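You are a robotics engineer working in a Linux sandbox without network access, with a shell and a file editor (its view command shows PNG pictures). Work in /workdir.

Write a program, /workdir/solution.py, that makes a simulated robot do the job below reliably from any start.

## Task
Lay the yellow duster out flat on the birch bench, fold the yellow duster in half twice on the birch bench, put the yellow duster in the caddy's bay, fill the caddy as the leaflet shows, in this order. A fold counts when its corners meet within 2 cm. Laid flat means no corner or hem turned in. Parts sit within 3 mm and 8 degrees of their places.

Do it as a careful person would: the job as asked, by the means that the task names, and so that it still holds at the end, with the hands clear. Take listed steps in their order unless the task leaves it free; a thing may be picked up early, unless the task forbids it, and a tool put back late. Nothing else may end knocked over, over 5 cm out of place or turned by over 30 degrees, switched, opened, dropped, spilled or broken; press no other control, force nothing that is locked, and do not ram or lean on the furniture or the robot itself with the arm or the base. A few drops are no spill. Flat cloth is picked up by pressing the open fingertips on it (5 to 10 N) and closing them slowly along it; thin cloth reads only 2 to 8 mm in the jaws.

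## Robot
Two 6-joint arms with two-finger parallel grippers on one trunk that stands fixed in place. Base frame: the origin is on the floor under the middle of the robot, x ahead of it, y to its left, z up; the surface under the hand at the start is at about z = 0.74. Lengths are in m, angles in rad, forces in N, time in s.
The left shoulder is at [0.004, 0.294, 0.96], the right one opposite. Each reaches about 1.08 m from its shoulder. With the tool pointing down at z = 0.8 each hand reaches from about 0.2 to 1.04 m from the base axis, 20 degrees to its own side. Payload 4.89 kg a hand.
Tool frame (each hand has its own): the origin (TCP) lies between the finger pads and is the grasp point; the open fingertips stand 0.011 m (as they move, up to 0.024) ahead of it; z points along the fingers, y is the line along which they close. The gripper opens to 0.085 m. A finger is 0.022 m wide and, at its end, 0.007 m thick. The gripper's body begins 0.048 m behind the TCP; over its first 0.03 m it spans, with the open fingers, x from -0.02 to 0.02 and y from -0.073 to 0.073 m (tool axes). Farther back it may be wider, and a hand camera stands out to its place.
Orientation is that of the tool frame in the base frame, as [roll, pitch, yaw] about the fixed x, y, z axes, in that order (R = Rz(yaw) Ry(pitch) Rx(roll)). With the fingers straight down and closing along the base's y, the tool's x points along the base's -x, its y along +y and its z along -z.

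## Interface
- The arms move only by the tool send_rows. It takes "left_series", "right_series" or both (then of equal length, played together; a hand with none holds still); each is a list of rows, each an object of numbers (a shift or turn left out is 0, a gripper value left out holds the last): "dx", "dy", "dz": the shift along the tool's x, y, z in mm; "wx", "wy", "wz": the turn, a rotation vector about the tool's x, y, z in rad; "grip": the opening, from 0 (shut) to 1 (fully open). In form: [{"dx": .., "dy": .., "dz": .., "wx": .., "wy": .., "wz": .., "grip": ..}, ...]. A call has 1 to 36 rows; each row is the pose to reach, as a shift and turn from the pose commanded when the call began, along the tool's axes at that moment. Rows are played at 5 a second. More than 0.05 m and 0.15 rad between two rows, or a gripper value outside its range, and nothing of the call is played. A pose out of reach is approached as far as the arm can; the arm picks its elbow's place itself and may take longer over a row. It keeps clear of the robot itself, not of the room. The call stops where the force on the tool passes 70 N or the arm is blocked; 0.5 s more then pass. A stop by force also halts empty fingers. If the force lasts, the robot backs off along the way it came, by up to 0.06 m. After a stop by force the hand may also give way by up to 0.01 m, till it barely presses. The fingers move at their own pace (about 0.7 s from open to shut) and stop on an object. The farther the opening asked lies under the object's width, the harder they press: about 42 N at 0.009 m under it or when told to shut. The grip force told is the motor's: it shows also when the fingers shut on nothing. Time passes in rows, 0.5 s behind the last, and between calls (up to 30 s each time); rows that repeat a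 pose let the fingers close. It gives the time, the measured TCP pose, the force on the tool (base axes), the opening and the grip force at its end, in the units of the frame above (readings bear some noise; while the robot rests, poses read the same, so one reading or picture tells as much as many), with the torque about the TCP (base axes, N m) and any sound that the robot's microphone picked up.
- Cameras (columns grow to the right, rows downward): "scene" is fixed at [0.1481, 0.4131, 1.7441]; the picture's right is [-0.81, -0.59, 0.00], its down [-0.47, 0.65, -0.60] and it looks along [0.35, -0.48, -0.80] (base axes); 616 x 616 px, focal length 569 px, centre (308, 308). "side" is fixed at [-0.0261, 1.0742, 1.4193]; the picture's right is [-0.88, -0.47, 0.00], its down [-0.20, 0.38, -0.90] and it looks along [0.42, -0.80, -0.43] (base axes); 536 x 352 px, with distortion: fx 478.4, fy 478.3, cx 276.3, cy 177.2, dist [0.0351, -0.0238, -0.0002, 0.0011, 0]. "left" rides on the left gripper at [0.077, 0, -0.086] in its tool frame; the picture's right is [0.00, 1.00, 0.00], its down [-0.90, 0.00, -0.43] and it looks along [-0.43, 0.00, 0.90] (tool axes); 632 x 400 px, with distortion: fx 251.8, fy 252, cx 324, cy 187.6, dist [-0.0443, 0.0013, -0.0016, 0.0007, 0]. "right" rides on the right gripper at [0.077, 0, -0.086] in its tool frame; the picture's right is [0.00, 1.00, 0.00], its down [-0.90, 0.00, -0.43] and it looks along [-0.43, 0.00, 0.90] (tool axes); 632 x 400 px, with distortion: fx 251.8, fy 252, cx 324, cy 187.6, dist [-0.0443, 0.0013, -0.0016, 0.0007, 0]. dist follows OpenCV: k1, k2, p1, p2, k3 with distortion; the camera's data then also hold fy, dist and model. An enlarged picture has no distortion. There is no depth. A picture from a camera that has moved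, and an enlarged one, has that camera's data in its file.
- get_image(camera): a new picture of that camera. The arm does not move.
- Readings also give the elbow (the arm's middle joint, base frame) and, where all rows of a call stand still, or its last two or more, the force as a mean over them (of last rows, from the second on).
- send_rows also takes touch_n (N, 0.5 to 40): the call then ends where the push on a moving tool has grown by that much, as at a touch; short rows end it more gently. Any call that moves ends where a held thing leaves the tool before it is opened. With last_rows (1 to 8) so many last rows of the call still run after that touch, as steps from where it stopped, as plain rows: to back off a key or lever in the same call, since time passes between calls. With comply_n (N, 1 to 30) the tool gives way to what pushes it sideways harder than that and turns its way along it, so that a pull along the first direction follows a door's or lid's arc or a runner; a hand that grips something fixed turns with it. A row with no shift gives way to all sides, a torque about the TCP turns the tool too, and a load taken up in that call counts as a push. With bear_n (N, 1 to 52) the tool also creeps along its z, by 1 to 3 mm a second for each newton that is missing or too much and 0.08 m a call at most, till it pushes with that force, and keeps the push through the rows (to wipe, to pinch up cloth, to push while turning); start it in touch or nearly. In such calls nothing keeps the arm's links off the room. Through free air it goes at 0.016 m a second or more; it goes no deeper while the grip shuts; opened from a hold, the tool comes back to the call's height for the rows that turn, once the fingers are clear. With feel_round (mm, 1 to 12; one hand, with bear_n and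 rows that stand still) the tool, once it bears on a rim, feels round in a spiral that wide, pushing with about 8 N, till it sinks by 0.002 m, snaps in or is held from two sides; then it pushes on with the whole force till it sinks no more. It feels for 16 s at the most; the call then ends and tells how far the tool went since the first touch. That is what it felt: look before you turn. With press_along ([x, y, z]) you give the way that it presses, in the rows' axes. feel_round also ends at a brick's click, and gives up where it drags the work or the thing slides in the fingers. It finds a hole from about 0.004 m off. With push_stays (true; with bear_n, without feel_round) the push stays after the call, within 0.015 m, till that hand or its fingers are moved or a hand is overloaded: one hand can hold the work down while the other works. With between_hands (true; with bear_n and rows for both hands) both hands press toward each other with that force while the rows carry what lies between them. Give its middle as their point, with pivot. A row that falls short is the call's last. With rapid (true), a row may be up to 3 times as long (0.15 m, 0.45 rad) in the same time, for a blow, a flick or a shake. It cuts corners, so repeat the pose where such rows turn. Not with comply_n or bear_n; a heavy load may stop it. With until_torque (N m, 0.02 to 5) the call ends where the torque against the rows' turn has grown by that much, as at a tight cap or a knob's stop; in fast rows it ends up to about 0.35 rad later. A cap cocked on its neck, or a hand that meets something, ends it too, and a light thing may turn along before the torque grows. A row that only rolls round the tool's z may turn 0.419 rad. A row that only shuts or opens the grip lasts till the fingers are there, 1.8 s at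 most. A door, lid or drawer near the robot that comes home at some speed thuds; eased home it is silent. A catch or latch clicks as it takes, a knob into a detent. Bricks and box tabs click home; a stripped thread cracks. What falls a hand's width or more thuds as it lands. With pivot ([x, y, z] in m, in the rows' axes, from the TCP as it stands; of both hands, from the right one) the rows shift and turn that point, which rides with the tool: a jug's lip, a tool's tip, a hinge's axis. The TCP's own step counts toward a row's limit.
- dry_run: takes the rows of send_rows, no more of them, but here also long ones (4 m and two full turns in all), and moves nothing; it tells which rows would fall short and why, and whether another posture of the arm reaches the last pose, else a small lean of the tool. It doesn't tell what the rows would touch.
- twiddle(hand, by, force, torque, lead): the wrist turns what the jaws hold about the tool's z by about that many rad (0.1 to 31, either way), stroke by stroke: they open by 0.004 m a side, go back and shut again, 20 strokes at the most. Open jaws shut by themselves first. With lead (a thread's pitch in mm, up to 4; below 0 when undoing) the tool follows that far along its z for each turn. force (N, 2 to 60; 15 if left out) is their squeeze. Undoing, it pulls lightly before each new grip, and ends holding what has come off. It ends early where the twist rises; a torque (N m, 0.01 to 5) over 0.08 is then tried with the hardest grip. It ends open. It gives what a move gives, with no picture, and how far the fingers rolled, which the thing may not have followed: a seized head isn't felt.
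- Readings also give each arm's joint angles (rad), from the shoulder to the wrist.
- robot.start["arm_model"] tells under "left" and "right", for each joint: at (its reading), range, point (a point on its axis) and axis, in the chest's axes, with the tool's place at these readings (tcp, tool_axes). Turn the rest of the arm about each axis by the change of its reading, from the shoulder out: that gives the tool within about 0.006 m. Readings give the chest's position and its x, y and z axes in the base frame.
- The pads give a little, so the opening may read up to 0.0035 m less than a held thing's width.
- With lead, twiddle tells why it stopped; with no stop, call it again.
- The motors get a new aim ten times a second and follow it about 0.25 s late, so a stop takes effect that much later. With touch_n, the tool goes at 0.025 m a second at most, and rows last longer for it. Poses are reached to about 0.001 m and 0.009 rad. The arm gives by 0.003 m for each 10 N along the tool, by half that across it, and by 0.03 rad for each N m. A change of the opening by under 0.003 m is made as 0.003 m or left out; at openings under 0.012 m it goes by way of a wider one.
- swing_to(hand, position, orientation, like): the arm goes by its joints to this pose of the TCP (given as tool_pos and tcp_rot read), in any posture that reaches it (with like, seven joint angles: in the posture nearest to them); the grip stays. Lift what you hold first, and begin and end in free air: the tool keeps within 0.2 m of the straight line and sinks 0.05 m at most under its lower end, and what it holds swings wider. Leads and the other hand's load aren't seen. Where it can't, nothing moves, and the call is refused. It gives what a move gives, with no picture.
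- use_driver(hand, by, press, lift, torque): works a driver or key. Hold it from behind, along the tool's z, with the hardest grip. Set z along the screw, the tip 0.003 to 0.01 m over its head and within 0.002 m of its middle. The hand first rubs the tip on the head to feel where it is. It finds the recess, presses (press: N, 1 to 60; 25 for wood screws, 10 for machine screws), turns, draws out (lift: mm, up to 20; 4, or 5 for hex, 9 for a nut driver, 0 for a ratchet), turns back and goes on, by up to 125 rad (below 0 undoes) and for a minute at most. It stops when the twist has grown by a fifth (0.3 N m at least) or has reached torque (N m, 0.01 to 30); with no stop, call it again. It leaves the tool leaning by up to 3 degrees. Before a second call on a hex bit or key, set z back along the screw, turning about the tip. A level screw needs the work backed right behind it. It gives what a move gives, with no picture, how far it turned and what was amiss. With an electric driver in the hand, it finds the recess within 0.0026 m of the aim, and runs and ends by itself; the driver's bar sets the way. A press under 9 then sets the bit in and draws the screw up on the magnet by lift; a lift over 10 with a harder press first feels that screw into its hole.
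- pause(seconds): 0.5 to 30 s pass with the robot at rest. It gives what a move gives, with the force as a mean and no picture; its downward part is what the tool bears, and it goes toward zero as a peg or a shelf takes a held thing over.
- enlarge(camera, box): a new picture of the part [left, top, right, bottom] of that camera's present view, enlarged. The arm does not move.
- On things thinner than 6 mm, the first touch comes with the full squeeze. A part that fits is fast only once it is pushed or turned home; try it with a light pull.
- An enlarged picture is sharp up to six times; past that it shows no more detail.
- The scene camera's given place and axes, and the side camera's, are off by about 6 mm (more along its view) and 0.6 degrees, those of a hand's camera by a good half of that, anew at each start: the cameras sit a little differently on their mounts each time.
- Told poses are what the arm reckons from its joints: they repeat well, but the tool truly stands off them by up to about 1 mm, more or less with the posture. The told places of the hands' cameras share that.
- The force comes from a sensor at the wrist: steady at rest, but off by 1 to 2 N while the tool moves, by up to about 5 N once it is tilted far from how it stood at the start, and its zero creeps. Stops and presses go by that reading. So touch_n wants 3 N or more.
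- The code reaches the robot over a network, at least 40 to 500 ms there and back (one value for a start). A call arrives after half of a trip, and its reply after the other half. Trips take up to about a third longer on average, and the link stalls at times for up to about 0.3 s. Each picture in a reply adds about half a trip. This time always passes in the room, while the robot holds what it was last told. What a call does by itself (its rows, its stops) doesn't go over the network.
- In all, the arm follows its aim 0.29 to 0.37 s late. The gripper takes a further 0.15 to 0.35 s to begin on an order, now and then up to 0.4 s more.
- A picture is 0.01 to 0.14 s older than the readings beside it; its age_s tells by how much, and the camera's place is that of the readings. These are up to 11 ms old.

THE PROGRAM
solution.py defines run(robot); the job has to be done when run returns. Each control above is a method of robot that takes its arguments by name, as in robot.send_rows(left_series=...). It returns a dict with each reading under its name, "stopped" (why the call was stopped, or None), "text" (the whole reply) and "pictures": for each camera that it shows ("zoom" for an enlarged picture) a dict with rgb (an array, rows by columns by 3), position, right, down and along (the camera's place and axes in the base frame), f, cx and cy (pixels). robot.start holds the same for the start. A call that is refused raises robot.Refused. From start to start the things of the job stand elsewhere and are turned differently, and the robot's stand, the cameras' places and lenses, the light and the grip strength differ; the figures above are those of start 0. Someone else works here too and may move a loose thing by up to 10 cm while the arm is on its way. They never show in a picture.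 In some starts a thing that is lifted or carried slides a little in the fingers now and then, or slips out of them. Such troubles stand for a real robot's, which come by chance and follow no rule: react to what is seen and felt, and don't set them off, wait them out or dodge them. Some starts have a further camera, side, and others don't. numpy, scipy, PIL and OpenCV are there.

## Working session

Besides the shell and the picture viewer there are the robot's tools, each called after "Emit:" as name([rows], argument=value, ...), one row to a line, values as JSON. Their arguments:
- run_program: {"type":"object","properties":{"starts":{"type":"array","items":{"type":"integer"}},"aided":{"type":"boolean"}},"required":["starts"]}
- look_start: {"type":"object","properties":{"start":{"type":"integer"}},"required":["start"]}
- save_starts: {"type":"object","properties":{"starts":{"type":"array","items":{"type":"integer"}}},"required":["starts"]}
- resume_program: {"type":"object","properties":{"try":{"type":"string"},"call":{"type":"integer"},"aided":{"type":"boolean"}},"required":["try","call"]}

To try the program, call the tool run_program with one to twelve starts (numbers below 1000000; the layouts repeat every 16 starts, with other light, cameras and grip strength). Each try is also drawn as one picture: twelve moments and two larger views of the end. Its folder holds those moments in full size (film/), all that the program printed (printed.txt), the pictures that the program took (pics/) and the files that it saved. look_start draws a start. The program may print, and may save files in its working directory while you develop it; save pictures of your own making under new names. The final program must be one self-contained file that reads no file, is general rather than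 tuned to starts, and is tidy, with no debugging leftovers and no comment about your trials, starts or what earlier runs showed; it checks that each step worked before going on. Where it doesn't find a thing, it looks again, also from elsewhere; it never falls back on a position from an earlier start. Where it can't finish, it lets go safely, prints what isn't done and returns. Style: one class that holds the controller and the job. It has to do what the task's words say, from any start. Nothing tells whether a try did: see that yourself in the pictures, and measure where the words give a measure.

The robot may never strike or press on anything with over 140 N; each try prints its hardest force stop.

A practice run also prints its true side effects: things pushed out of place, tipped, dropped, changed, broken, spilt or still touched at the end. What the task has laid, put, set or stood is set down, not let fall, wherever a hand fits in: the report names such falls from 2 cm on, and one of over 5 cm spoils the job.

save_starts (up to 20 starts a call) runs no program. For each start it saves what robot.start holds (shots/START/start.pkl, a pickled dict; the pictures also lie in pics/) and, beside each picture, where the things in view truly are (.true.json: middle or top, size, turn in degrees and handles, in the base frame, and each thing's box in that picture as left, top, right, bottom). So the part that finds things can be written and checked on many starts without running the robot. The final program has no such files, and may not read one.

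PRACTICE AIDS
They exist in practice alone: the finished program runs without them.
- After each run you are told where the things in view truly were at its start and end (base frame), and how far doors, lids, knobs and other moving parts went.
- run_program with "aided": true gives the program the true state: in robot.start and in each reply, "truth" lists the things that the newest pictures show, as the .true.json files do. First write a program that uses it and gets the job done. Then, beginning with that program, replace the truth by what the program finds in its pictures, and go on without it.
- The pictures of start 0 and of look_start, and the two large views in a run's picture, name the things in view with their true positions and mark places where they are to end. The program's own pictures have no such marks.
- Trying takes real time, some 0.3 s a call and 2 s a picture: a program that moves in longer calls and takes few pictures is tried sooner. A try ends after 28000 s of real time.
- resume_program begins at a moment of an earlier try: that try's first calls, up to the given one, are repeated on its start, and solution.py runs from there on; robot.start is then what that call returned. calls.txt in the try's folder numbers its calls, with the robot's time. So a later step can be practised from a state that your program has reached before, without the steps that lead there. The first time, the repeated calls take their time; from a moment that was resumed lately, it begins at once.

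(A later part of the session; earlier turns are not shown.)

```bash
cd /workdir/dev; sed -n 232,295p src/60_cloth.py; cat src/80_job.py src/90_run.py src/00_head.py; cat build.sh; cat e21.py; cat sm.py
```

```text
    def flat_gap(self, places):
        """How far places on the bench are from the things on it."""
        points = at_height(places, BENCH + 0.003)
        return np.minimum(self.room_gap(points), box_gap(points, at_height(self.caddy, BENCH), self.caddy[2], [*CADDY_HALF, 1]))

    def lane(self, depth, width):
        """The y of the freest strip of bench of this size along its front edge, rather near the right arm."""
        places = self.corner[1] + np.arange(0.72, 1.12, 0.005)
        strips = places[:, None, None] * (0, 1) + plan_grid((0, -width / 2), (depth + 0.01, width / 2 + 0.001), width / 20).reshape(-1, 2)
        return places[np.argmin(25 * np.maximum(0.055 - self.flat_gap(strips + (self.corner[0], 0)).min(1), 0) + places)]

    def over_edge(self, hang, overturning, tilt=0.0, height=0.006):
        """Ends for cloth that hangs down so far: it is hung before the bench and drawn up over the edge, which turns its hem out.

        Their courses begin with the one that is farthest from the edge. Laying it on its other face costs something.
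        """
        ends = []
        high = 0 if tilt else self.V.get('high', 0)  # dev
        for short, aside in itertools.product((0, 0.025, 0.05, 0.08), (0, 0.02)):
            depth = hang + 0.025 - short
            end = np.array([self.corner[0] + depth, self.lane(depth + 0.015, DUSTER + 0.02) + aside, BENCH + height])
            courses = [[(depth - 0.06, hang + 0.01, lean), (depth + clear, hang + 0.01, lean), (depth + clear, 0.055 + high, lean),
                        (depth - 0.05, 0.045 + high, max(lean / 2, tilt)), (0.04, 0.022 + high / 2, tilt), (0, 0, tilt)]
                       for clear, lean in ((0.045, 0.4), (0.04, 0.7), (0.025, 0.5), (0.02, 0.2))]
            ends += [(end, line, courses, 15 * short + 10 * aside + cost) for line, cost in ((np.pi / 2, 0), (-np.pi / 2, overturning))]
        return ends

    def holds_at(self, duster, point, sense, deeper):
        """Ways to pinch the cloth along its outline, just after a point of that (sense 1) or just before it (-1)."""
        holds = []
        best = sense * self.V.get('turn', 0) * (duster.share > HALF_OPEN)  # dev
        for skip, cost in ((0.01, 0), (0.03, 0.8), (0.05, 1.1)):
            first, last = np.take(duster.outline, sorted(point + sense * round(run / STRIDE) for run in (skip, skip + PINCH)), 0, mode="wrap")
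            inward = across(unit(last - first))
            holds += [((first + last) / 2 + (0.012 + deeper + 0.02 * abs(turn)) * inward, heading(inward) + turn, cost + 2 * abs(turn - best))
                      for turn in (0, -0.4, 0.4)]
        return holds

    def spread(self, duster, deeper):
        """Take the duster by the ends of its best hem and lay it down anew; else pull it to where both hands reach it."""
        for score, first, last in find_hems(duster):
            hang = np.hypot(DUSTER - 0.012, 0.7 * max(DUSTER - length(duster.outline[last] - duster.outline[first]), 0))
            holds = self.holds_at(duster, first, 1, deeper), self.holds_at(duster, last, -1, deeper)
            plan = self.best_plan(self.two_hand_plans(holds, self.over_edge(hang, 6 if duster.share < HALF_OPEN else np.inf)))
            self.log('hem', round(score, 3), duster.outline[[first, last]].round(3).tolist(), plan and plan.cost)  # dev
            if plan:
                plan.notes = dict(hem=[(duster.outline[first],), (duster.outline[last],)])  # dev
                return self.carry(plan)
        angles, inward = corner_angles(duster.outline)
        end = np.array([self.corner[0] + 0.27, self.lane(0.27, 0.2), BENCH + 0.006])
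        for point in np.argsort(angles + 30 * duster.thickness)[::4]:
            holds = self.holds_at(duster, point, 1, deeper) + self.holds_at(duster, point, -1, deeper)
            plan = self.best_plan(self.one_hand_plans(holds, end, wrap(np.pi - inward[point]), [(0.18, 0.3, 0), (0.04, 0.022, 0), (0, 0, 0)]))
            if plan:
                return self.carry(plan)
        raise RuntimeError("the duster lies where no hand can take it")

    @staticmethod
    def sliding(place, yaw, shift, turn=0):
        """The first and the last pose of open fingertips that slide cloth along the bench."""
        return np.array([tip_pose(at_height(place + share * shift, BENCH + 0.008), yaw + share * turn, (0, 0), OPEN) for share in (0, 1)])

    def slide(self, start, end):
        self.travel({"left": raised(start, 0.04)}, OPEN)

    # ------------------------------------------------------------ the whole job

    def work(self):
        """Do the steps in their order, each only after the one before it has turned out well."""
        self.survey()
        self.find_parts()
        self.log('surveyed')  # dev
        self.steps = self.do_duster()
        self.log('RESULT', self.steps)  # dev
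        if self.V.get('fill', 1e9) < wall(): return  # dev
        if self.steps < 4:
            return
        for part in 2 * self.parts:
            if not part.seated:
                self.tag = part.paint  # dev
                self.seat(part)
        self.tag = 'end'  # dev
        self.check_sockets()
        self.log('end', ' | '.join(self.ptext(p) for p in self.parts))  # dev
        self.duster, self.steps = on_caddy(self.caddy, BAY_MIDDLE)[:2], 3
        self.steps += int(self.in_bay(self.see_duster().corners.mean(0)))

    def stand_clear(self):
        """Set down what the hands still hold, and take them away from the things."""
        if self.load:
            self.put_back()
        if not all(self.opening.values()):
            self.leave_cloth()
        for hand in HANDS:
            self.travel({hand: self.parked(hand)}, OPEN)

    def run(self):
        for stage in (self.work, self.stand_clear):
            try:
                stage()
            except (RuntimeError, self.robot.Refused) as trouble:
                self.log('TROUBLE stop', trouble)  # dev
                print(f"Stopped: {trouble}.")
        undone = [*DUSTER_STEPS[self.steps:], *(f"the {part.name} isn't in its socket" for part in self.parts if not part.seated)]
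        self.log('RESULT', undone)  # dev
        print(f"Not done: {'; '.join(undone)}." if undone else "The duster lies folded in the bay and the caddy is filled.")


def run(robot):
    CaddyJob(robot).run()
"""Lay out and fold a duster, put it in a caddy, and fill the caddy with bottles, jars and brushes.

A hand's pose is the vector [x, y, z, yaw, lean x, lean y]: the tool points down, is turned by
yaw about the vertical (at 0 its camera is on the robot's side) and then leans so that the
fingers point along the horizontal vector 'lean', by that vector's length in rad.
"""
import functools
import itertools
import re
import time
from types import SimpleNamespace

import cv2
import numpy as np
from scipy import ndimage, optimize, spatial
from scipy.spatial.transform import Rotation

BENCH = 0.74                       # height of the bench top
BENCH_SIZE = (0.81, 1.31)
FREE_END = 0.25                    # so much of its left end has nothing beside it
SHELF = (0.6, 0.55)                # its front edge, behind and above the front edge of the bench
HANDS = ("left", "right")
OPEN = 0.085
DOWN = np.diag([-1.0, 1.0, -1.0])
UP = np.array([0.0, 0.0, 1.0])
#!/bin/bash
# usage: build.sh [experiment.py]
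cd /workdir/dev
if [ -n "$1" ]; then cat $(ls src/[0-8]*.py) devlib.py "$@" > ../solution.py; else cat src/*.py | grep -v '  # dev$' > ../solution.py; fi
cat $(ls src/[0-8]*.py) > lib.py
python3 -m py_compile ../solution.py && echo built $(wc -l < ../solution.py) lines $(date +%T)
def run(robot):
    line=pop_variant(); j=Dev(robot); j.V=eval('dict(%s)'%line); j.log('VARIANT',line)
    try: j.run()
    except Exception as e:
        import traceback; j.log('ERR',traceback.format_exc())
import sys,glob,re
n=int(sys.argv[1]); L=int(sys.argv[2]) if len(sys.argv)>2 else 60
for d in sorted(glob.glob('/workdir/runs/%03d_*'%n),key=lambda d:int(d.split('start')[1])):
    out=[d.split('/')[-1][9:]]
    for l in open(d+'/log.txt'):
        if 'DRY' in l or 'would fall short' in l:
            if 'DRY' in l: out.append('dry')
        elif 'VARIANT' in l: out.append(l.split('VARIANT')[1].strip().split(',peek')[0]+':')
        elif 'SHAPE' in l:
            m=re.search(r'it(\d+) stage (\d) area ([\d.]+).*gap (\d+) skew (\S+).*open ([\d.]+) half (\d+) quarter (\d+) top (\d+)',l)
            if not m: out.append('?'); continue
            a=float(m[3]); s='#%s:%s'%(m[1],m[6][1:] if m[6][0]=='0' else m[6])
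            if a>.92: s+='[%s g%s k%s]'%(m[3][1:],m[4],m[5])
            if int(m[7])<45: s+='[h%s q%s t%s g%s]'%(m[7],m[8],m[9],m[4]) if int(m[8])<200 else '[h%s g%s]'%(m[7],m[4])
            out.append(s+('/S'+m[2] if m[2]!='0' else ''))
        elif '] plan' in l: out.append(l.split()[-1])
        elif '] tug' in l: out.append('t' if l.split()[-1]!='0' else 't0')
        elif 'pinched' in l:
            w=[float(x)*1000 for x in re.findall(r'-?\d\.\d+',l.split('pinched')[1])]; k=len(w)//2
            if min(w[k:])<1.2 or max(w[k:])>5.5: out.append('(%s)'%','.join('%.0f'%x for x in w))
        elif '  !' in l: out.append('!'+re.sub(r".*\['",'',l).strip()[:L].replace('stopped in row','row').replace('the held thing left the tool','LOST'))
        elif 'TROUBLE' in l: out.append('TR:'+l.split('TROUBLE')[1].strip()[:L])
        elif 'DRY' in l: out.append('dry')
        elif 'Error' in l or 'RESULT' in l: out.append(l.strip()[:120])
    res=[]
    for o in out:
        if res and res[-1][0]==o: res[-1][1]+=1
        else: res.append([o,1])
    print(' '.join(o if k==1 else '%s*%d'%(o,k) for o,k in res)); print()
```

```bash
cd /workdir/dev; cat src/50_ctl.py; timeout 60 python3 -u sm.py 054
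```

```text
class CaddyJob:
    """Controls the two arms and does the job with them."""

    def __init__(self, robot):
        self.robot = robot
        self.reading = dict(robot.start)
        chest = np.array(self.reading["chest axes"]).T
        self.shoulder = {hand: self.reading["chest position"] + chest @ robot.start["arm_model"][hand]["point"][0]
                         for hand in HANDS}
        self.aim = {hand: self.measured(hand) for hand in HANDS}
        self.aim_known = dict.fromkeys(HANDS, True)
        self.opening = dict.fromkeys(HANDS, OPEN)
        self.mount = {hand: np.zeros(6) for hand in HANDS}
        self.wood = dict.fromkeys(HANDS)
        self.corner = None          # the bench's near right corner
        self.caddy = None           # x, y and yaw
        self.board = None           # x, y and yaw
        self.duster = None          # x and y of its middle
        self.steps = 0              # how many of the duster's steps are done
        self.blocks = {}            # hulls round the things that stay where they are
        self.parts = [SimpleNamespace(name=name, paint=paint, kind=kind, socket=socket, foot=None, axis=UP, seated=False, tried=[])
                      for name, paint, kind, socket in PARTS]
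        self.load = None            # the part in the right hand, with its foot and axis in the tool frame

    # ------------------------------------------------------------ moving

    def measured(self, hand):
        axes = Rotation.from_euler("xyz", self.reading[hand + "_tcp_rot"]).as_matrix()
        return self.unwound(hand, pose_from(self.reading[hand + "_tool_pos"], axes))

    def force(self, hand):
        return np.array(self.reading[hand + "_contact_force"])

    def width(self, hand):
        return self.reading[hand + "_grip_width"]

    def tips(self, hand):
        return backed(self.aim[hand], -tip_reach(self.opening[hand]))[:3]

    def off_by(self, goals):
        return max(length(self.measured(hand)[:3] - goal[:3]) for hand, goal in goals.items())

    def pan(self, hand, wrist):
        """The heading of the arm when its wrist is over this place."""
        out = wrist[..., :2] - self.shoulder[hand][:2]
        return heading(out) + np.sign(self.shoulder[hand][1]) * np.arcsin(np.minimum(0.134 / length(out), 1))

    def unwound(self, hand, poses):
        """The same poses, with yaw counted from the middle of the wrist's range."""
        poses = np.array(poses, float)
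        pan = self.pan(hand, poses[..., :3] - 0.242 * axes_of(poses)[..., 2])
        poses[..., 3] = pan + wrap(poses[..., 3] - pan)
        return poses

    def series(self, rows):
        """Each hand's poses as the robot takes them: as steps from its present aim."""
        series = {}
        for hand, poses in rows.items():
            axes = axes_of(self.aim[hand])
            turns = Rotation.from_matrix(axes.T @ axes_of(poses)).as_rotvec()
            for last, turn in zip(turns, turns[1:]):
                turn -= 2 * np.pi * unit(turn) * (length(turn - last) > np.pi)
            steps = np.hstack([(poses[:, :3] - self.aim[hand][:3]) @ axes * 1000, turns])
            series[hand + "_series"] = [dict(zip(("dx", "dy", "dz", "wx", "wy", "wz"), step)) for step in steps.tolist()]
        return series

    def play(self, rows, grips=None, **options):
        """Send each hand through its poses, one a row; tells why the robot stopped early, if it did.

        Cloth that leaves the fingers is no reason to stop.
        """
        first, count = 0, len(next(iter(rows.values())))
        while first < count:
            batch = {hand: np.array(poses)[first:first + 36] for hand, poses in rows.items()}
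            series = self.series(batch)
            for hand, poses in batch.items():
                self.aim[hand] = poses[-1]
                for row, opening in zip(series[hand + "_series"], [] if grips is None else grips[first:]):
                    row["grip"] = float(np.clip(opening / OPEN, 0, 1))
                    self.opening[hand] = opening
            reply = self.robot.send_rows(**series, **options)
            self.reading.update(reply)
            short = re.search(r"hand out of reach.*", reply["text"])
            for hand in rows:
                cut_short = reply["stopped"] or short or "bear_n" in options
                if cut_short or not self.aim_known[hand]:
                    self.aim[hand] = self.measured(hand)
                    self.aim_known[hand] = not cut_short and length(self.force(hand)) < 3
            slip = re.search(r"row (\d+).*left the tool", reply["stopped"] or "")
            if reply["stopped"] and (self.load or not slip):
                return reply["stopped"]
            if short and self.off_by({hand: poses[-1] for hand, poses in batch.items()}) > 0.015:
                return short[0]
            misses = np.sum([length(poses - self.aim[hand]) for hand, poses in batch.items()], 0)
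            first += 1 + np.argmin(misses[:int(slip[1])]) if slip else 36
        return None

    def rows_through(self, goals, speed, starts=None):
        """Rows that lead each hand through its waypoints, all in step, easing in and out."""
        ways = {hand: np.vstack([(starts or self.aim)[hand], poses]) for hand, poses in goals.items()}
        for points in ways.values():
            points[:, 3] = np.unwrap(points[:, 3])
        legs = [np.diff(points, axis=0) for points in ways.values()]
        spans = np.max([np.maximum(length(leg[:, :3]) / speed, (np.abs(leg[:, 3]) + length(leg[:, 4:])) / 0.72)
                        for leg in legs], 0) + 1e-6
        knots = np.concatenate([[0], np.cumsum(spans)])
        count = int(np.ceil(knots[-1] * 5))
        pace = np.array([0.5] + [1.0] * (count - 1) + [0.5]) if count > 2 else np.ones(count)
        times = np.cumsum(pace) / pace.sum() * knots[-1]
        return {hand: np.stack([np.interp(times, knots, column) for column in points.T], 1)
                for hand, points in ways.items()}

    def move(self, goals, speed=0.24, grip=None, **options):
        rows = self.rows_through(goals, speed)
        count = len(next(iter(rows.values())))
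        return self.play(rows, None if grip is None else [grip] * count, **options)

    def lead(self, goals, speed):
        """A move that has to get to its end."""
        if stopped := self.move(goals, speed):
            raise RuntimeError(f"the arms were stopped: {stopped}")

    def set_grip(self, hands, openings, **options):
        """Work the fingers through these openings while the hands stand still."""
        return self.play({hand: [self.aim[hand]] * len(openings) for hand in hands}, openings, **options)

    # ------------------------------------------------------------ looking

    def look(self, hand, at=None):
        """A picture from a hand's camera; given points, an enlarged one that just shows them."""
        if at is None:
            picture = self.robot.get_image(camera=hand)["pictures"][hand]
        else:
            whole = self.camera_of(hand)
            pixels = project(whole, at)
            size = np.array(whole.rgb.shape[1::-1])
            low, high = pixels.min(0), pixels.max(0)
            half = size / 2 * np.clip(np.max((high - low) / size), 1 / 6, 1)
            middle = np.clip((low + high) / 2, half, size - half)
            box = np.round([*(middle - half), *(middle + half)]).astype(int).tolist()
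            picture = self.robot.enlarge(camera=hand, box=box)["pictures"]["zoom"]
        view = mounted(view_from(picture), self.mount[hand])
        view.wood, view.clear = self.wood[hand], clear_of_fingers(view, self.measured(hand), self.width(hand))
        return view

    def camera_of(self, hand, pose=None):
        """The hand's camera as it would stand at a pose."""
        view, start = view_from(self.robot.start["pictures"][hand]), self.robot.start
        first = Rotation.from_euler("xyz", start[hand + "_tcp_rot"]).as_matrix()
        pose = self.aim[hand] if pose is None else pose
        change = axes_of(pose) @ first.T
        view.told_eye = pose[:3] + change @ (view.told_eye - start[hand + "_tool_pos"])
        view.told_axes = view.told_axes @ change.T
        return mounted(view, self.mount[hand])

    @staticmethod
    def viewpoint(target, distance, yaw, slant=(0.0, 0.0)):
        """The pose that has the target in the clear part of the picture, seen along a slant from above."""
        axes = axes_of(pose_of(target, yaw, slant))
        axes = axes @ Rotation.from_rotvec([0, 0.2, 0]).as_matrix()
        sight = axes_of(pose_of(target, yaw, slant))[:, 2]
        return pose_from(target - distance * sight - axes @ [0.077, 0, -0.086], axes)
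148 turn=.4: #0:.23 E #1:.64 E #2:.94[.937 g7 k4] t*2 #3:.95[.951 g2 k1] E #4:.97[.959 g21 k-31] E #5:.94[.949 g11 k21] D #6:.98[.971 g13 k-8] t*2 #7:.97[.964 g5 k2]/S1 F #8:.51[h3 g4]/S2 s #9:.53[h7 g4]/S2 G #10:.27[h11 q23 t23 g7]/S3 s #11:.26[h12 q24 t24 g7]/S3 B #12:.23[h17 q19 t19 g8] r #13:.27 X #14:.36 X (9,5,9,2) (8,8) #15:.29 X #16:.42 E #17:.73 E #18:.86 D #19:.89 E #20:.82 D #21:.82 E #22:.94[.945 g16 k-2] t*2 #23:.95[.951 g13 k-7] E #24:.86 E #25:.81 D #26:.82 E !row 6 (left hand): the force on the tool passed i !row 7 (left hand): the force on the tool passed i TR:the arms were stopped: stopped in row 7 (left hand): the for #27:.40 E #28:.41 [645 1496] RESULT 0 [647 1503] RESULT ["the duster isn't laid flat", "the duster isn't folded", "the duster isn't folded a second time", "th

150 turn=.4,high=.05: #0:.31 E (9,2,9,2) #1:.90 dry*6 E #2:.80 d0 E #3:.65 dry E #4:.87 D #5:.95[.950 g16 k-16] t*2 #6:.97[.970 g10 k-1] E #7:.72 E #8:.96[.959 g8 k-2] t*2 #9:.97[.964 g5 k-1]/S1 F #10:.49[h8 g4]/S2 s #11:.52[h8 g9]/S2 G #12:.26[h5 q9 t15 g4]/S3 s #13:.26[h6 q9 t10 g5]/S3 B #14:.27[h13 q19 t21 g8]/S4 [345 844] RESULT 4 !right hand out of reach, approached as far as the arm can: r [594 1393] RESULT []

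151 turn=.4,high=.05: #0:.32 E #1:.91 E #2:.83 D #3:.94[.943 g20 k-37] !row 4 (left hand): LOST;  t*2 #4:.93[.931 g15 k-43] E #5:.81 D #6:.93[.927 g19 k30] !row 4 (left hand): LOST;  t*2 #7:.94[.940 g12 k33] E #8:.53 E #9:.93[.924 g12 k-5] E #10:.94[.936 g22 k-23] D #11:.95[.959 g12 k-4] !row 4 (left hand): LOST;  t*2 #12:.98[.970 g6 k-4]/S1 F #13:.49[h4 g5]/S2 s #14:.49[h9 g4]/S2 G #15:.27[h4 q10 t15 g5]/S3 s #16:.25[h4 q10 t11 g6]/S3 B (10,10) #17:.17[h5 q13 t32 g7] E !row 6 (left hand): LOST;  (0,0,0,0) !row 6 (left hand): LOST;  (5,8,0,7) (3,8,3,8) #18:.53 E #19:.54 X #20:.77 D #21:.79 r #22:.26 X #23:.38 X #24:.38 E #25:.57 E (4,8,2,8) #26:.83 [608 1440] RESULT 0 [610 1446] RESULT ["the duster isn't laid flat", "the duster isn't folded", "the duster isn't folded a second time", "th

152 turn=.4: #0:.27 E #1:.55 X #2:.83 d0 E #3:.82 d0 E #4:.93[.935 g10 k-1] !row 4 (left hand): LOST;  t*2 #5:.96[.959 g7 k4] E (2,8,2,8) #6:.96[.952 g22 k-33] E #7:.98[.975 g6 k6]/S1 !row 3 (left hand): LOST;  t*2 #8:.98[.975 g5 k2]/S1 F #9:.49[h5 g6]/S2 s #10:.49[h5 g9]/S2 G #11:.26[h8 q11 t18 g3]/S3 s #12:.24[h8 q11 t9 g4]/S3 B #13:.22[h4 q9 t49 g3] X !row 6 (left hand): LOST;  (7,7,0,6) !row 12 (right hand): LOST #14:.29 E #15:.30 X (5,1,2,0) #16:.20 X #17:.49 X #18:.80 d0 E #19:.81 D #20:.82 E !row 6 (right hand): LOST; (2,4,2,0) #21:.94[.949 g10 k3] t*2 #22:.97[.969 g6 k-4]/S1 F #23:.50[h9 g6]/S2 s #24:.51[h10 g9]/S2 G #25:.27[h8 q23 t16 g5]/S3 s #26:.24[h8 q23 t14 g6]/S3 B #27:.23[h8 q16 t49 g4] [641 1563] RESULT 0 [643 1571] RESULT ["the duster isn't laid flat", "the duster isn't folded", "the duster isn't folded a second time", "th

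154 turn=.4: #0:.29 E (4,9,2,9) #1:.63 E (0,2,0,2) (0,0)*2 #2:.66 E #3:.97[.977 g6 k-0]/S1 t*2 #4:.98[.981 g3 k-6]/S1 F #5:.49[h7 g3]/S2 s #6:.51[h8 g12]/S2 G #7:.27[h9 q16 t14 g4]/S3 s #8:.24[h8 q14 t11 g5]/S3 B #9:.25[h8 q11 t36 g2]/S4 [240 602] RESULT 4 [456 1089] RESULT []

155 turn=.4,high=.05: #0:.25 E #1:.30 X #2:.53 E (0,6,0,2) #3:.94[.946 g8 k-18] D #4:.96[.970 g9 k-14] t*2 #5:.98[.980 g8 k-15]/S1 t #6:.99[.988 g8 k-9]/S1 t #7:.99[.990 g8 k-10]/S1 F #8:.51[h11 g2]/S2 s #9:.51[h19 g4]/S2 G #10:.26[h7 q11 t17 g3]/S3 s #11:.26[h7 q10 t11 g4]/S3 B (7,7) #12:.26[h17 q21 t24 g6]/S4 [280 691] RESULT 4 [537 1319] RESULT []

156 turn=0,high=.05: #0:.27 E #1:.62 X #2:.81 d0 E (2,7,2,1) #3:.84 D #4:.86 E #5:.88 D #6:.96[.963 g8 k-9]/S1 !row 3 (left hand): LOST;  t*2 #7:.96[.964 g5 k-3]/S1 F #8:.50[h11 g4]/S2 s #9:.50[h14 g3]/S2 s #10:.52[h14 g5]/S2 G #11:.27[h11 q16 t26 g10]/S3 s #12:.27[h20 q21 t24 g12]/S3 s #13:.25[h24 q26 t22 g12]/S3 s #14:.23[h26 q27 t22 g11] r #15:.24 X #16:.24 X #17:.28 X (2,8,2,7) #18:.26 X #19:.27 X #20:.23 X #21:.26 X #22:.28 X (0,8,0,2) #23:.68 E #24:.79 D #25:.79 E #26:.91 D #27:.91 E (2,6,2,0) #28:.93[.944 g30 k-40] D #29:.93[.945 g31 k-39] E #30:.92 E #31:.88 E #32:.89 D #33:.94[.945 g31 k-30] E #34:.94[.943 g24 k42] [769 1925] RESULT 0 [771 1932] RESULT ["the duster isn't laid flat", "the duster isn't folded", "the duster isn't folded a second time", "th

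157 turn=0: #0:.31 E (10,2,10,2) (10,8) (9,8) #1:.69 E #2:.98[.974 g5 k1]/S1 t*2 #3:.98[.976 g2 k8]/S1 t #4:.98[.983 g2 k4]/S1 F #5:.50[h7 g2]/S2 s #6:.51[h7 g2]/S2 G #7:.27[h8 q15 t21 g5]/S3 s #8:.27[h18 q23 t16 g13] E #9:.26[h17 g15] X (0,4,0,2) #10:.43 E #11:.64 E (0,2,0,2) !row 5 (left hand): LOST;  (0,0) #12:.82 d0 E #13:.95[.940 g8 k-0] t*2 #14:.96[.950 g4 k6] E #15:.95[.940 g7 k9] t*2 #16:.94[.937 g4 k5] E #17:.79 D #18:.79 E #19:.94[.938 g24 k-15] d0 E #20:.90 d0 E #21:.66 E #22:.96[.963 g8 k12]/S1 t*2 #23:.97[.969 g4 k12]/S1 t #24:.97[.972 g4 k11]/S1 t #25:.97[.974 g3 k8]/S1 F #26:.51[h11 g3]/S2 s #27:.51[h13 g3]/S2 s #28:.51[h13 g3]/S2 s #29:.51[h12 g2]/S2 s #30:.51[h12 g2]/S2 s #31:.51[h12 g2]/S2 s #32:.51[h13 g2]/S2 s #33:.51[h13 g3]/S2 X #34:.32[h22 g4] [728 1770] RESULT 0 [730 1776] RESULT ["the duster isn't laid flat", "the duster isn't folded", "the duster isn't folded a second time", "th

159 turn=.4: #0:.29 E #1:.88 D #2:.88 E #3:.86 d0 E #4:.92 d0 E #5:.88 D #6:.88 E !right hand out of reach, approached as far as the arm can: r !row 6 (right hand): LOST; (14,14,14,14) !right hand out of reach, approached as far as the arm can: r*2 (30,30,29,30) !right hand out of reach, approached as far as the arm can: r (24,26,24,25) #7:.87 d0 E #8:.76 E #9:.96[.955 g13 k8] !row 3 (left hand): LOST;  t*2 #10:.97[.974 g3 k-3]/S1 F !right hand out of reach, approached as far as the arm can: r TR:the arms were stopped: hand out of reach, approached as far  !right hand out of reach, approached as far as the arm can: r #11:.50[h17 g11]/S2 s #12:.51[h10 g4]/S2 s #13:.50[h14 g6]/S2 s #14:.51[h12 g3]/S2 G #15:.26[h7 q12 t18 g4]/S3 s #16:.27[h7 q11 t12 g4]/S3 B #17:.26[h8 q14 t21 g4]/S4 [394 866] RESULT 4 [611 1300] RESULT []

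160 turn=.4,high=.05: #0:.29 E #1:.48 X #2:.62 E #3:.63 E #4:.72 E dry #5:.90 d0 E #6:.97[.972 g16 k32] t*2 #7:.96[.970 g17 k21] dry*3 E #8:.78 D #9:.85 r #10:.27 dry*2 E #11:.39 E #12:.53 E #13:.52 X (2,1,2,1) #14:.71 E #15:.66 E #16:.79 D #17:.78 E #18:.81 d0 E (2,8,2,8) (8,8) dry #19:.96[.963 g9 k10] t*2 #20:.97[.972 g9 k8] E #21:.86 D #22:.92[.925 g23 k-17] r #23:.34 dry*18 E #24:.33 [614 1497] RESULT 0 [616 1503] RESULT ["the duster isn't laid flat", "the duster isn't folded", "the duster isn't folded a second time", "th

161 turn=0: #0:.28 E #1:.87 D #2:.87 E #3:.63 E #4:.56 X #5:.53 E (11,2,10,2) #6:.80 D #7:.81 E #8:.93[.927 g14 k15] t*2 #9:.93[.931 g12 k23] E #10:.94[.953 g11 k-7] !row 4 (left hand): LOST;  t*2 #11:.97[.958 g9 k-10] E #12:.93[.933 g14 k17] !row 3 (left hand): LOST;  t*2 #13:.92[.932 g9 k19] E #14:.97[.971 g7 k2]/S1 !row 4 (left hand): LOST;  t*2 #15:.96[.966 g3 k-4]/S1 F #16:.50[h8 g6]/S2 s #17:.50[h8 g8]/S2 G #18:.28[h9 q29 t19 g9]/S3 s #19:.26[h9 q29 t12 g8]/S3 B (8,8) #20:.26[h11 q22 t33 g7]/S4 [470 1114] RESULT 4 [760 1780] RESULT []

162 turn=.4,high=.05: #0:.28 X #1:.61 X #2:.81 d0 E #3:.79 D #4:.82 dry*2 E #5:.95[.958 g28 k28] D #6:.99[.985 g6 k-5]/S1 !row 4 (left hand): LOST;  t t0 #7:.99[.990 g6 k4]/S1 F #8:.52[h9 g3]/S2 s #9:.51[h9 g3]/S2 G #10:.25[h7 q10 t20 g3]/S3 s #11:.27[h7 q10 t10 g4]/S3 B #12:.26[h12 q14 t23 g4]/S4 [282 701] RESULT 4 [561 1402] RESULT []
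```

```bash
cd /workdir/runs; for s in 152:1[23] 152:2[67] 151:1[67] 148:1[12] 150:1[34] 154:[89] 161:\(19\|20\) 155:1[12] 159:1[67] 162:1[12]; do n=${s%%:*}; p=${s#*:}; echo == $n; awk -v p="it$p " '$0 ~ "SHAPE" { on = ($0 ~ p) } on' 054_start$n/log.txt | grep -E "SHAPE|bay|pinched|peek|PEEK|plan" | head -9 | cut -c1-330; done; cat /workdir/dev/devlib.py | head -120
```

```text
== 152
[301 727] SHAPE it12 stage 3 area 0.223 sides [125 120 136 137] gap 4 skew 6 h90 7 TRUE open 0.24 half 8 quarter 11 top 9 cz 9 bay 0
[301 727] plan B
[305 738] pinched [0.0044, 0.0044]
[310 745] bay -0.505064583130947 [ 0.6067 -0.1318  0.779  -1.4494 -0.5956 -0.0727] 32
[313 755] C bay (180,-703,10) (180,-706,11) (167,-706,11) (170,-704,15) tips [ 269. -759.   19.] w 4.1
[326 778] SHAPE it13 stage 0 area 0.218 sides [113 116 142 135] gap 3 skew 4 h90 38 TRUE open 0.22 half 4 quarter 9 top 49 cz 16 bay 1
[327 778] plan cost 7.148447703215756 splay {'left': 0, 'right': 0.7} first 1.7454215525830956 [0.6301 0.266  0.746 ] course 0 X
[332 803] pinched [0.0071, 0.0068] [0.0, 0.006] None ['left', 'right']
[339 832] pinched [0.0071] [0.0027] None ['left']
== 152
[616 1511] SHAPE it26 stage 3 area 0.227 sides [122 124 138 138] gap 6 skew -4 h90 9 TRUE open 0.24 half 8 quarter 23 top 14 cz 14 bay 0
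[616 1511] plan B
[620 1523] pinched [0.0041, 0.0041]
[625 1530] bay -0.5050382516416271 [ 0.6067 -0.1315  0.779  -1.4496 -0.5956 -0.0725] 32
[628 1540] C bay (183,-711,13) (185,-713,20) (169,-714,19) (174,-710,25) tips [ 269. -759.   19.] w 3.6
[641 1563] SHAPE it27 stage 0 area 0.228 sides [110 128 143 138] gap 4 skew -7 h90 34 TRUE open 0.23 half 8 quarter 16 top 49 cz 20 bay 1
[643 1571] RESULT ["the duster isn't laid flat", "the duster isn't folded", "the duster isn't folded a second time", "the duster isn't in the bay", "the pine stain bottle isn't in its socket", "the cherry stain bottle isn't in its socket", "the mahogany stain bottle isn't in its socket", "the walnut stain bottle isn't in its soc
== 151
[359 808] SHAPE it16 stage 3 area 0.232 sides [126 128 138 136] gap 6 skew -2 h90 8 TRUE open 0.25 half 4 quarter 10 top 11 cz 8 bay 0
[359 808] plan B
[363 818] pinched [0.0104, 0.0104]
[368 826] bay -0.5440885360246434 [ 0.4749 -0.0594  0.779  -0.0591  0.0354  0.599 ] 44
[371 834] C bay (90,-684,8) (91,-678,8) (96,-677,14) (97,-681,17) tips [ 152. -774.   19.] w 10.4
[384 861] SHAPE it17 stage 0 area 0.163 sides [ 83  89 138 146] gap 7 skew 3 h90 24 TRUE open 0.17 half 5 quarter 13 top 32 cz 17 bay 1
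[385 861] plan cost 1.42676277874001 splay {'left': 0, 'right': 0.7} first 3.0798962877193494 [0.6302 0.308  0.746 ] course 0 E
[390 882] pinched [0.0, 0.0003] [0.0, 0.0003] None ['left', 'right']
[397 913] pinched [0.0051, 0.0083] [0.0, 0.0067] None ['left', 'right']
== 148
[260 606] SHAPE it11 stage 3 area 0.243 sides [130 134 138 138] gap 7 skew -6 h90 11 TRUE open 0.26 half 12 quarter 24 top 24 cz 24 bay 0
[260 606] plan B
[264 617] pinched [0.0027, 0.0027]
[277 638] SHAPE it12 stage 0 area 0.202 sides [119  99 140 138] gap 8 skew 6 h90 11 TRUE open 0.23 half 17 quarter 19 top 19 cz 19 bay 0
[278 638] plan cost 0.0025052948813764743 splay {'left': 0} first 0 [0.644 0.281 0.746] course 0 r
[282 662] pinched [0.0015] [0.0015] None ['left']
== 150
[320 792] SHAPE it13 stage 3 area 0.239 sides [130 131 137 137] gap 5 skew -2 h90 8 TRUE open 0.26 half 6 quarter 9 top 10 cz 9 bay 0
[320 792] plan B
[324 803] pinched [0.0038, 0.0038]
[329 811] bay -0.634475202954513 [ 0.5615  0.0677  0.779  -0.1552 -0.0928 -0.5928] 32
[332 820] C bay (209,-769,11) (208,-757,8) (200,-755,18) (207,-762,19) tips [ 287. -672.   19.] w 3.8
[345 844] SHAPE it14 stage 4 area 0.266 sides [134 146 143 140] gap 8 skew -2 h90 11 TRUE open 0.27 half 13 quarter 19 top 21 cz 19 bay 1
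== 154
[215 545] SHAPE it8 stage 3 area 0.225 sides [124 123 137 137] gap 5 skew 4 h90 6 TRUE open 0.24 half 8 quarter 14 top 11 cz 10 bay 0
[215 545] plan B
[219 557] pinched [0.0044, 0.0044]
[224 564] bay -0.49967461623893905 [ 0.36   -0.0836  0.779   1.5033  0.5986 -0.0405] 32
[227 574] C bay (197,-829,18) (195,-832,10) (191,-831,8) (190,-827,8) tips [ 100. -763.   19.] w 4.1
[240 602] SHAPE it9 stage 4 area 0.242 sides [126 129 139 138] gap 2 skew -5 h90 19 TRUE open 0.25 half 8 quarter 11 top 36 cz 17 bay 1
== 161
[445 1064] SHAPE it19 stage 3 area 0.234 sides [118 136 139 140] gap 8 skew -10 h90 8 TRUE open 0.26 half 9 quarter 29 top 12 cz 12 bay 0
[445 1064] plan B
[449 1075] pinched [0.008, 0.008]
[454 1083] bay -0.6152526283056898 [ 0.6682  0.0172  0.779  -0.0575 -0.0345 -0.599 ] 32
[457 1092] C bay (226,-819,8) (225,-812,17) (246,-809,8) (239,-802,8) tips [ 293. -722.   19.] w 5.5
[470 1114] SHAPE it20 stage 4 area 0.253 sides [124 141 139 143] gap 7 skew -6 h90 19 TRUE open 0.26 half 11 quarter 22 top 33 cz 17 bay 1
== 155
[255 637] SHAPE it11 stage 3 area 0.240 sides [127 131 139 137] gap 4 skew -3 h90 8 TRUE open 0.26 half 7 quarter 10 top 11 cz 10 bay 0
[255 637] plan B
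[259 649] pinched [0.007, 0.007]
[264 657] bay -0.5428732173242363 [ 0.5486 -0.0559  0.779  -0.0713  0.0427  0.5985] 22
[267 666] C bay (216,-653,13) (221,-659,11) (208,-669,8) (220,-659,21) tips [ 276. -770.   19.] w 4.5
[280 691] SHAPE it12 stage 4 area 0.265 sides [145 135 140 141] gap 6 skew -4 h90 14 TRUE open 0.26 half 17 quarter 21 top 24 cz 21 bay 1
== 159
[369 820] SHAPE it16 stage 3 area 0.249 sides [134 136 137 139] gap 4 skew 1 h90 7 TRUE open 0.27 half 7 quarter 11 top 12 cz 5 bay 0
[369 820] plan B
[373 830] pinched [0.0043, 0.0043]
[378 837] bay -0.63475617828078 [ 0.6098  0.0986  0.779  -0.1524 -0.0911 -0.593 ] 32
[381 845] C bay (210,-735,9) (216,-730,8) (203,-732,13) (206,-733,10) tips [ 284. -641.   19.] w 4.3
[394 866] SHAPE it17 stage 4 area 0.263 sides [136 143 139 143] gap 4 skew -1 h90 12 TRUE open 0.26 half 8 quarter 14 top 21 cz 13 bay 1
== 162
[257 645] SHAPE it11 stage 3 area 0.246 sides [133 133 140 136] gap 4 skew -4 h90 8 TRUE open 0.27 half 7 quarter 10 top 10 cz 10 bay 0
[257 645] plan B
[261 657] pinched [0.0052, 0.0052]
[266 666] bay -0.5384116460092658 [ 0.5441 -0.0296  0.779   0.1159 -0.0694  0.596 ] 44
[269 675] C bay (191,-638,14) (189,-651,8) (195,-641,8) (192,-640,9) tips [ 271. -742.   19.] w 4.3
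[282 701] SHAPE it12 stage 4 area 0.263 sides [138 139 141 142] gap 4 skew -0 h90 12 TRUE open 0.26 half 12 quarter 14 top 23 cz 15 bay 1


import pickle, time
np.set_printoptions(precision=4,suppress=True,linewidth=200)
T0=time.monotonic(); T1=time.time()
def wall():
    import os
    open('tick','w').close(); return (os.path.getmtime('tick')-os.path.getmtime('start.pkl'))/60
class Spy:
    "wraps the robot: logs calls, keeps the truth"
    def __init__(s,robot):
        s._r=robot; s.start=robot.start; s.Refused=robot.Refused; s.truth=robot.start.get('truth'); s.n=0; s.f=open('log.txt','a',buffering=1); s.t=0
    def __getattr__(s,k):
        f=getattr(s._r,k)
        def g(**kw):
            r=f(**kw); s.n+=1; s.t=r.get('time_s',s.t)
            if r.get('truth'): s.truth=r['truth']
            odd=[l[:170] for l in r['text'].split('\n') if not l.startswith(('left_','right_','chest','time_s','left joints','right joints','taken','stops so far')) and ' times; it has' not in l]
            if odd and 'changed by as much' not in odd[0] and 'every row' not in odd[0]: s.log('   !',k,odd)
            return r
        return g
    def log(s,*a): print(f'[{s.n} {s.t:.0f}]',*a,file=s.f)
    def thing(s,n):
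        t=[t for t in (s.truth or []) if n in t['name']]
        return t[0] if t else None
class Dev(CaddyJob):
    V={}
    def __init__(s,robot,origin=None,call=0):
        spy=Spy(robot); now=dict(robot.start)
        if origin:
            spy.start=pickle.load(open('/workdir/runs/%s/start.pkl'%origin,'rb'))
        else: pickle.dump(dict(robot.start),open('start.pkl','wb'))
        super().__init__(spy); s.k=0; s.log=s.robot.log; s.tag=''
        if origin:
            s.reading.update(now); s.aim={h:s.measured(h) for h in HANDS}; s.opening={h:s.width(h) for h in HANDS}
            import glob
            V=[pickle.load(open(f,'rb')) for f in sorted(glob.glob('/workdir/runs/%s/view*.pkl'%origin))]
            s.restore([v for v in V if v['call']<=call][-1]['state'])
    def restore(s,S):
        s.corner,s.caddy,s.board,s.wood,s.mount=S['corner'],S['caddy'],S['board'],S['wood'],S['mounts']
        s.blocks={k:spatial.ConvexHull(p) for k,p in S['blocks'].items()}
        s.duster=S.get('duster')
        for p,q in zip(s.parts,S['parts']): p.foot,p.axis,p.seated=q
    def look(s,hand,at=None):
        v=super().look(hand,at); s.k+=1; v.hand,v.pose,v.opening=hand,s.measured(hand),s.width(hand)
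        d={k:x for k,x in vars(v).items() if isinstance(x,(np.ndarray,tuple,str,float)) and (k=='rgb' or np.size(x)<100)}; d['state']=dict(duster=s.duster,corner=s.corner,caddy=s.caddy,board=s.board,blocks={k:h.points for k,h in s.blocks.items()},wood=s.wood,mounts=s.mount,parts=[(p.foot,p.axis,p.seated) for p in s.parts])
        d['rgb']=cv2.imencode('.png',v.rgb)[1]; d['truth']=s.robot.truth; d['call']=s.robot.n; d['tag']=s.tag; d['mount']=s.mount[hand]
        pickle.dump(d,open('view%03d.pkl'%s.k,'wb')); return v
    def cl(s,tag=''):
        t=s.robot.thing('duster')
        if t: s.log(tag,'duster',t['own_corners'],t['lies_open'],t['top_z'])
    def st(s,h,tag=''): s.log(tag,h,s.measured(h),'err',(s.measured(h)-s.aim[h])[:3]*1000,'F',s.force(h),'w',s.width(h))
    def note(s,**k):
        pickle.dump(k,open('note%03d.pkl'%s.k,'wb'))
    def film(s,tag):
        if getattr(s,'filming',False):
            for c in ('side','scene'):
                if c in s.robot.start['pictures']:
                    cv2.imwrite('film%03d_%s.jpg'%(s.robot.n,tag),s.robot.get_image(camera=c)['pictures'][c]['rgb'][...,::-1]); break
    def peek(s, name):
        if not s.V.get('peek'): return
        tag = s.tag; s.tag = 'p' + name + tag; s.look('left'); s.tag = tag; s.corners_log(name)
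    def corners_log(s, name):
        t = s.robot.thing('duster'); o = at_height(s.corner + (0, BENCH_SIZE[1]), BENCH)
        if t: s.log('C', name, ' '.join('(%.0f,%.0f,%.0f)' % tuple((np.array(p) - o) * 1000) for p in t['own_corners']), 'tips', ((s.tips('left') - o) * 1000).round(), 'w %.1f' % (s.width('left') * 1000))
    def wipe(self,corner,outward):
        along=-across(outward)
        start=tip_pose(at_height(corner+0.028*outward+0.052*along,BENCH+0.012),heading(outward),(0,0),0.06)
        self.travel({'left':raised(start,0.03)},0.06); self.lead({'left':start},0.08)
        self.stroke({'left':at_height(0.0125*along,0)},(0.06,0.085),4,5); self.lead({'left':raised(self.aim['left'],0.05)},0.1)
    def true_room(s):
        T=s.robot.thing; b=np.array(T('bench')['top'][:2]); s.corner=b-np.array(BENCH_SIZE)/2
        c=T('finishing caddy'); bay=np.array(T('bay')['top']); s.caddy=np.array([*c['centre'][:2],heading(bay-c['centre'])-np.pi/2])
        P=s.corner+np.array([[0.48,1.16],[0.47,1.2],[0.43,1.25],[0.35,1.28],[0.32,1.26],[0.29,1.23],[0.28,1.17],[0.35,1.09],[0.41,1.08],[0.45,1.08]])
        s.blocks={'shirt':spatial.ConvexHull(np.vstack([at_height(P,BENCH-0.05),at_height(P,BENCH+0.04),at_height((P+P.mean(0))/2,BENCH+0.08)]))}
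        l=T('leaflet')
        if l:
            y=np.radians(l['yaw'])+np.pi/2; c=np.array(l['centre'][:2])
            s.blocks['leaflet']=spatial.ConvexHull([at_height(c+turned((x,w),y),z) for w in(-.21,.21) for x,z in((-.097,BENCH-.05),(-.097,BENCH+.005),(.097,BENCH-.05),(.097,1.005),(.07,1.005))])
    def true_part(s,p):
        n={'white':'clear'}.get(p.paint,p.paint); T=[t for t in (s.robot.truth or []) if n in t['name'] and t['name'].split()[-1] in('bottle','jar','brush')]
        if not T: return None
        return T[0] if p.foot is None else min(T,key=lambda t:length(np.array(t['centre'])-p.foot))
    def ptext(s,p):
        if p.foot is None: return p.paint[:4]+' NONE'
        t=s.true_part(p); e=(p.foot+p.axis*p.kind.height/2-t['centre'])*1000 if t else np.zeros(3)
        return '%s %.2f e%.1f,%.1f,%.1f t%.0f/%s'%(p.paint[:4],getattr(p,'fit',0),*e,np.degrees(np.arccos(p.axis[2])),t and t['tilt'])
    def parts_log(s,n): s.log('parts',n,s.board,' | '.join(s.ptext(p) for p in s.parts if not p.seated))
    def part_log(s,p,f): s.log('inspect',f,s.ptext(p),p.foot)
    def true_stage(s):
        t=s.robot.thing('duster')
        if not t: return None
        c=np.array(t['own_corners']); d=length(c[:,None]-c[None])
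        half=min(max(d[0,1],d[2,3]),max(d[0,3],d[1,2])); inb=s.in_bay(np.array(t['centre'][:2]))
        return SimpleNamespace(open=t['lies_open'],half=half,quarter=d.max(),top=t['top_z'],bay=inb,cz=c[:,2].max())
    def shape_log(s,d,steps):
        d.__dict__.update(DEBUG); T=s.true_stage(); s.peeking=s.V.get('peek',0) and steps>=2
        pickle.dump((s.tag,steps,s.robot.thing('duster'),d),open('shape_%s.pkl'%s.tag,'wb'))
        s.log('WALL',round(time.monotonic()-T0),round(time.time()-T1),round(time.process_time()),round(wall()*60)); s.log('SHAPE',s.tag,'stage',steps,'area %.3f'%d.share,'sides',(d.sides.ravel()*1000).round().astype(int),'gap %.0f skew %.0f'%(d.gap*1000,d.skew*1000),'h90 %.0f'%(1000*np.percentile(d.heights,90)),
              'TRUE',T and 'open %.2f half %.0f quarter %.0f top %.0f cz %.0f bay %d'%(T.open,T.half*1000,T.quarter*1000,(T.top-BENCH)*1000,(T.cz-BENCH)*1000,T.bay))
        if steps>=2: s.corners_log(s.tag); s.log('   seen',((d.corners-s.corner-(0,BENCH_SIZE[1]))*1000).round().tolist())
        return wall()>s.V.get('limit',1e9)+(18 if steps>=2 else 8 if steps==1 or d.share>.85 else 0)
def shot_dev(robot,k):
    import json,glob
    j=Dev.__new__(Dev); spy=Spy(robot); now=dict(robot.start); spy.start=pickle.load(open(f'/workdir/shots/{k}/start.pkl','rb'))
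    CaddyJob.__init__(j,spy); j.k=0; j.log=spy.log; j.tag=''; j.reading.update(now); j.aim={h:j.measured(h) for h in HANDS}; j.opening={h:j.width(h) for h in HANDS}
    T={}
    for f in glob.glob(f'/workdir/shots/{k}/pics/*.true.json'):
        J=json.load(open(f)); J=J if isinstance(J,list) else [v for v in J.values() if isinstance(v,list)][0]
        for t in J: T[t['name']]=t
    spy.truth=list(T.values()); j.true_room(); j.duster=j.corner+(.2,.93); return j
def aided_dev(robot):
    j=Dev(robot); j.true_room(); j.duster=j.corner+(.2,.93); return j
def pop_variant():
    import os,fcntl
    with open('/workdir/dev/queue.txt','r+') as f:
        fcntl.flock(f,fcntl.LOCK_EX); L=f.read().split('\n'); f.seek(0); f.truncate(); f.write('\n'.join(L[1:])); return L[0]
def which_shot(robot):
    return next(k for k in range(16) if np.allclose(pickle.load(open(f'/workdir/shots/{k}/start.pkl','rb'))['pictures']['left']['position'],robot.start['pictures']['left']['position'],atol=3e-4))
```

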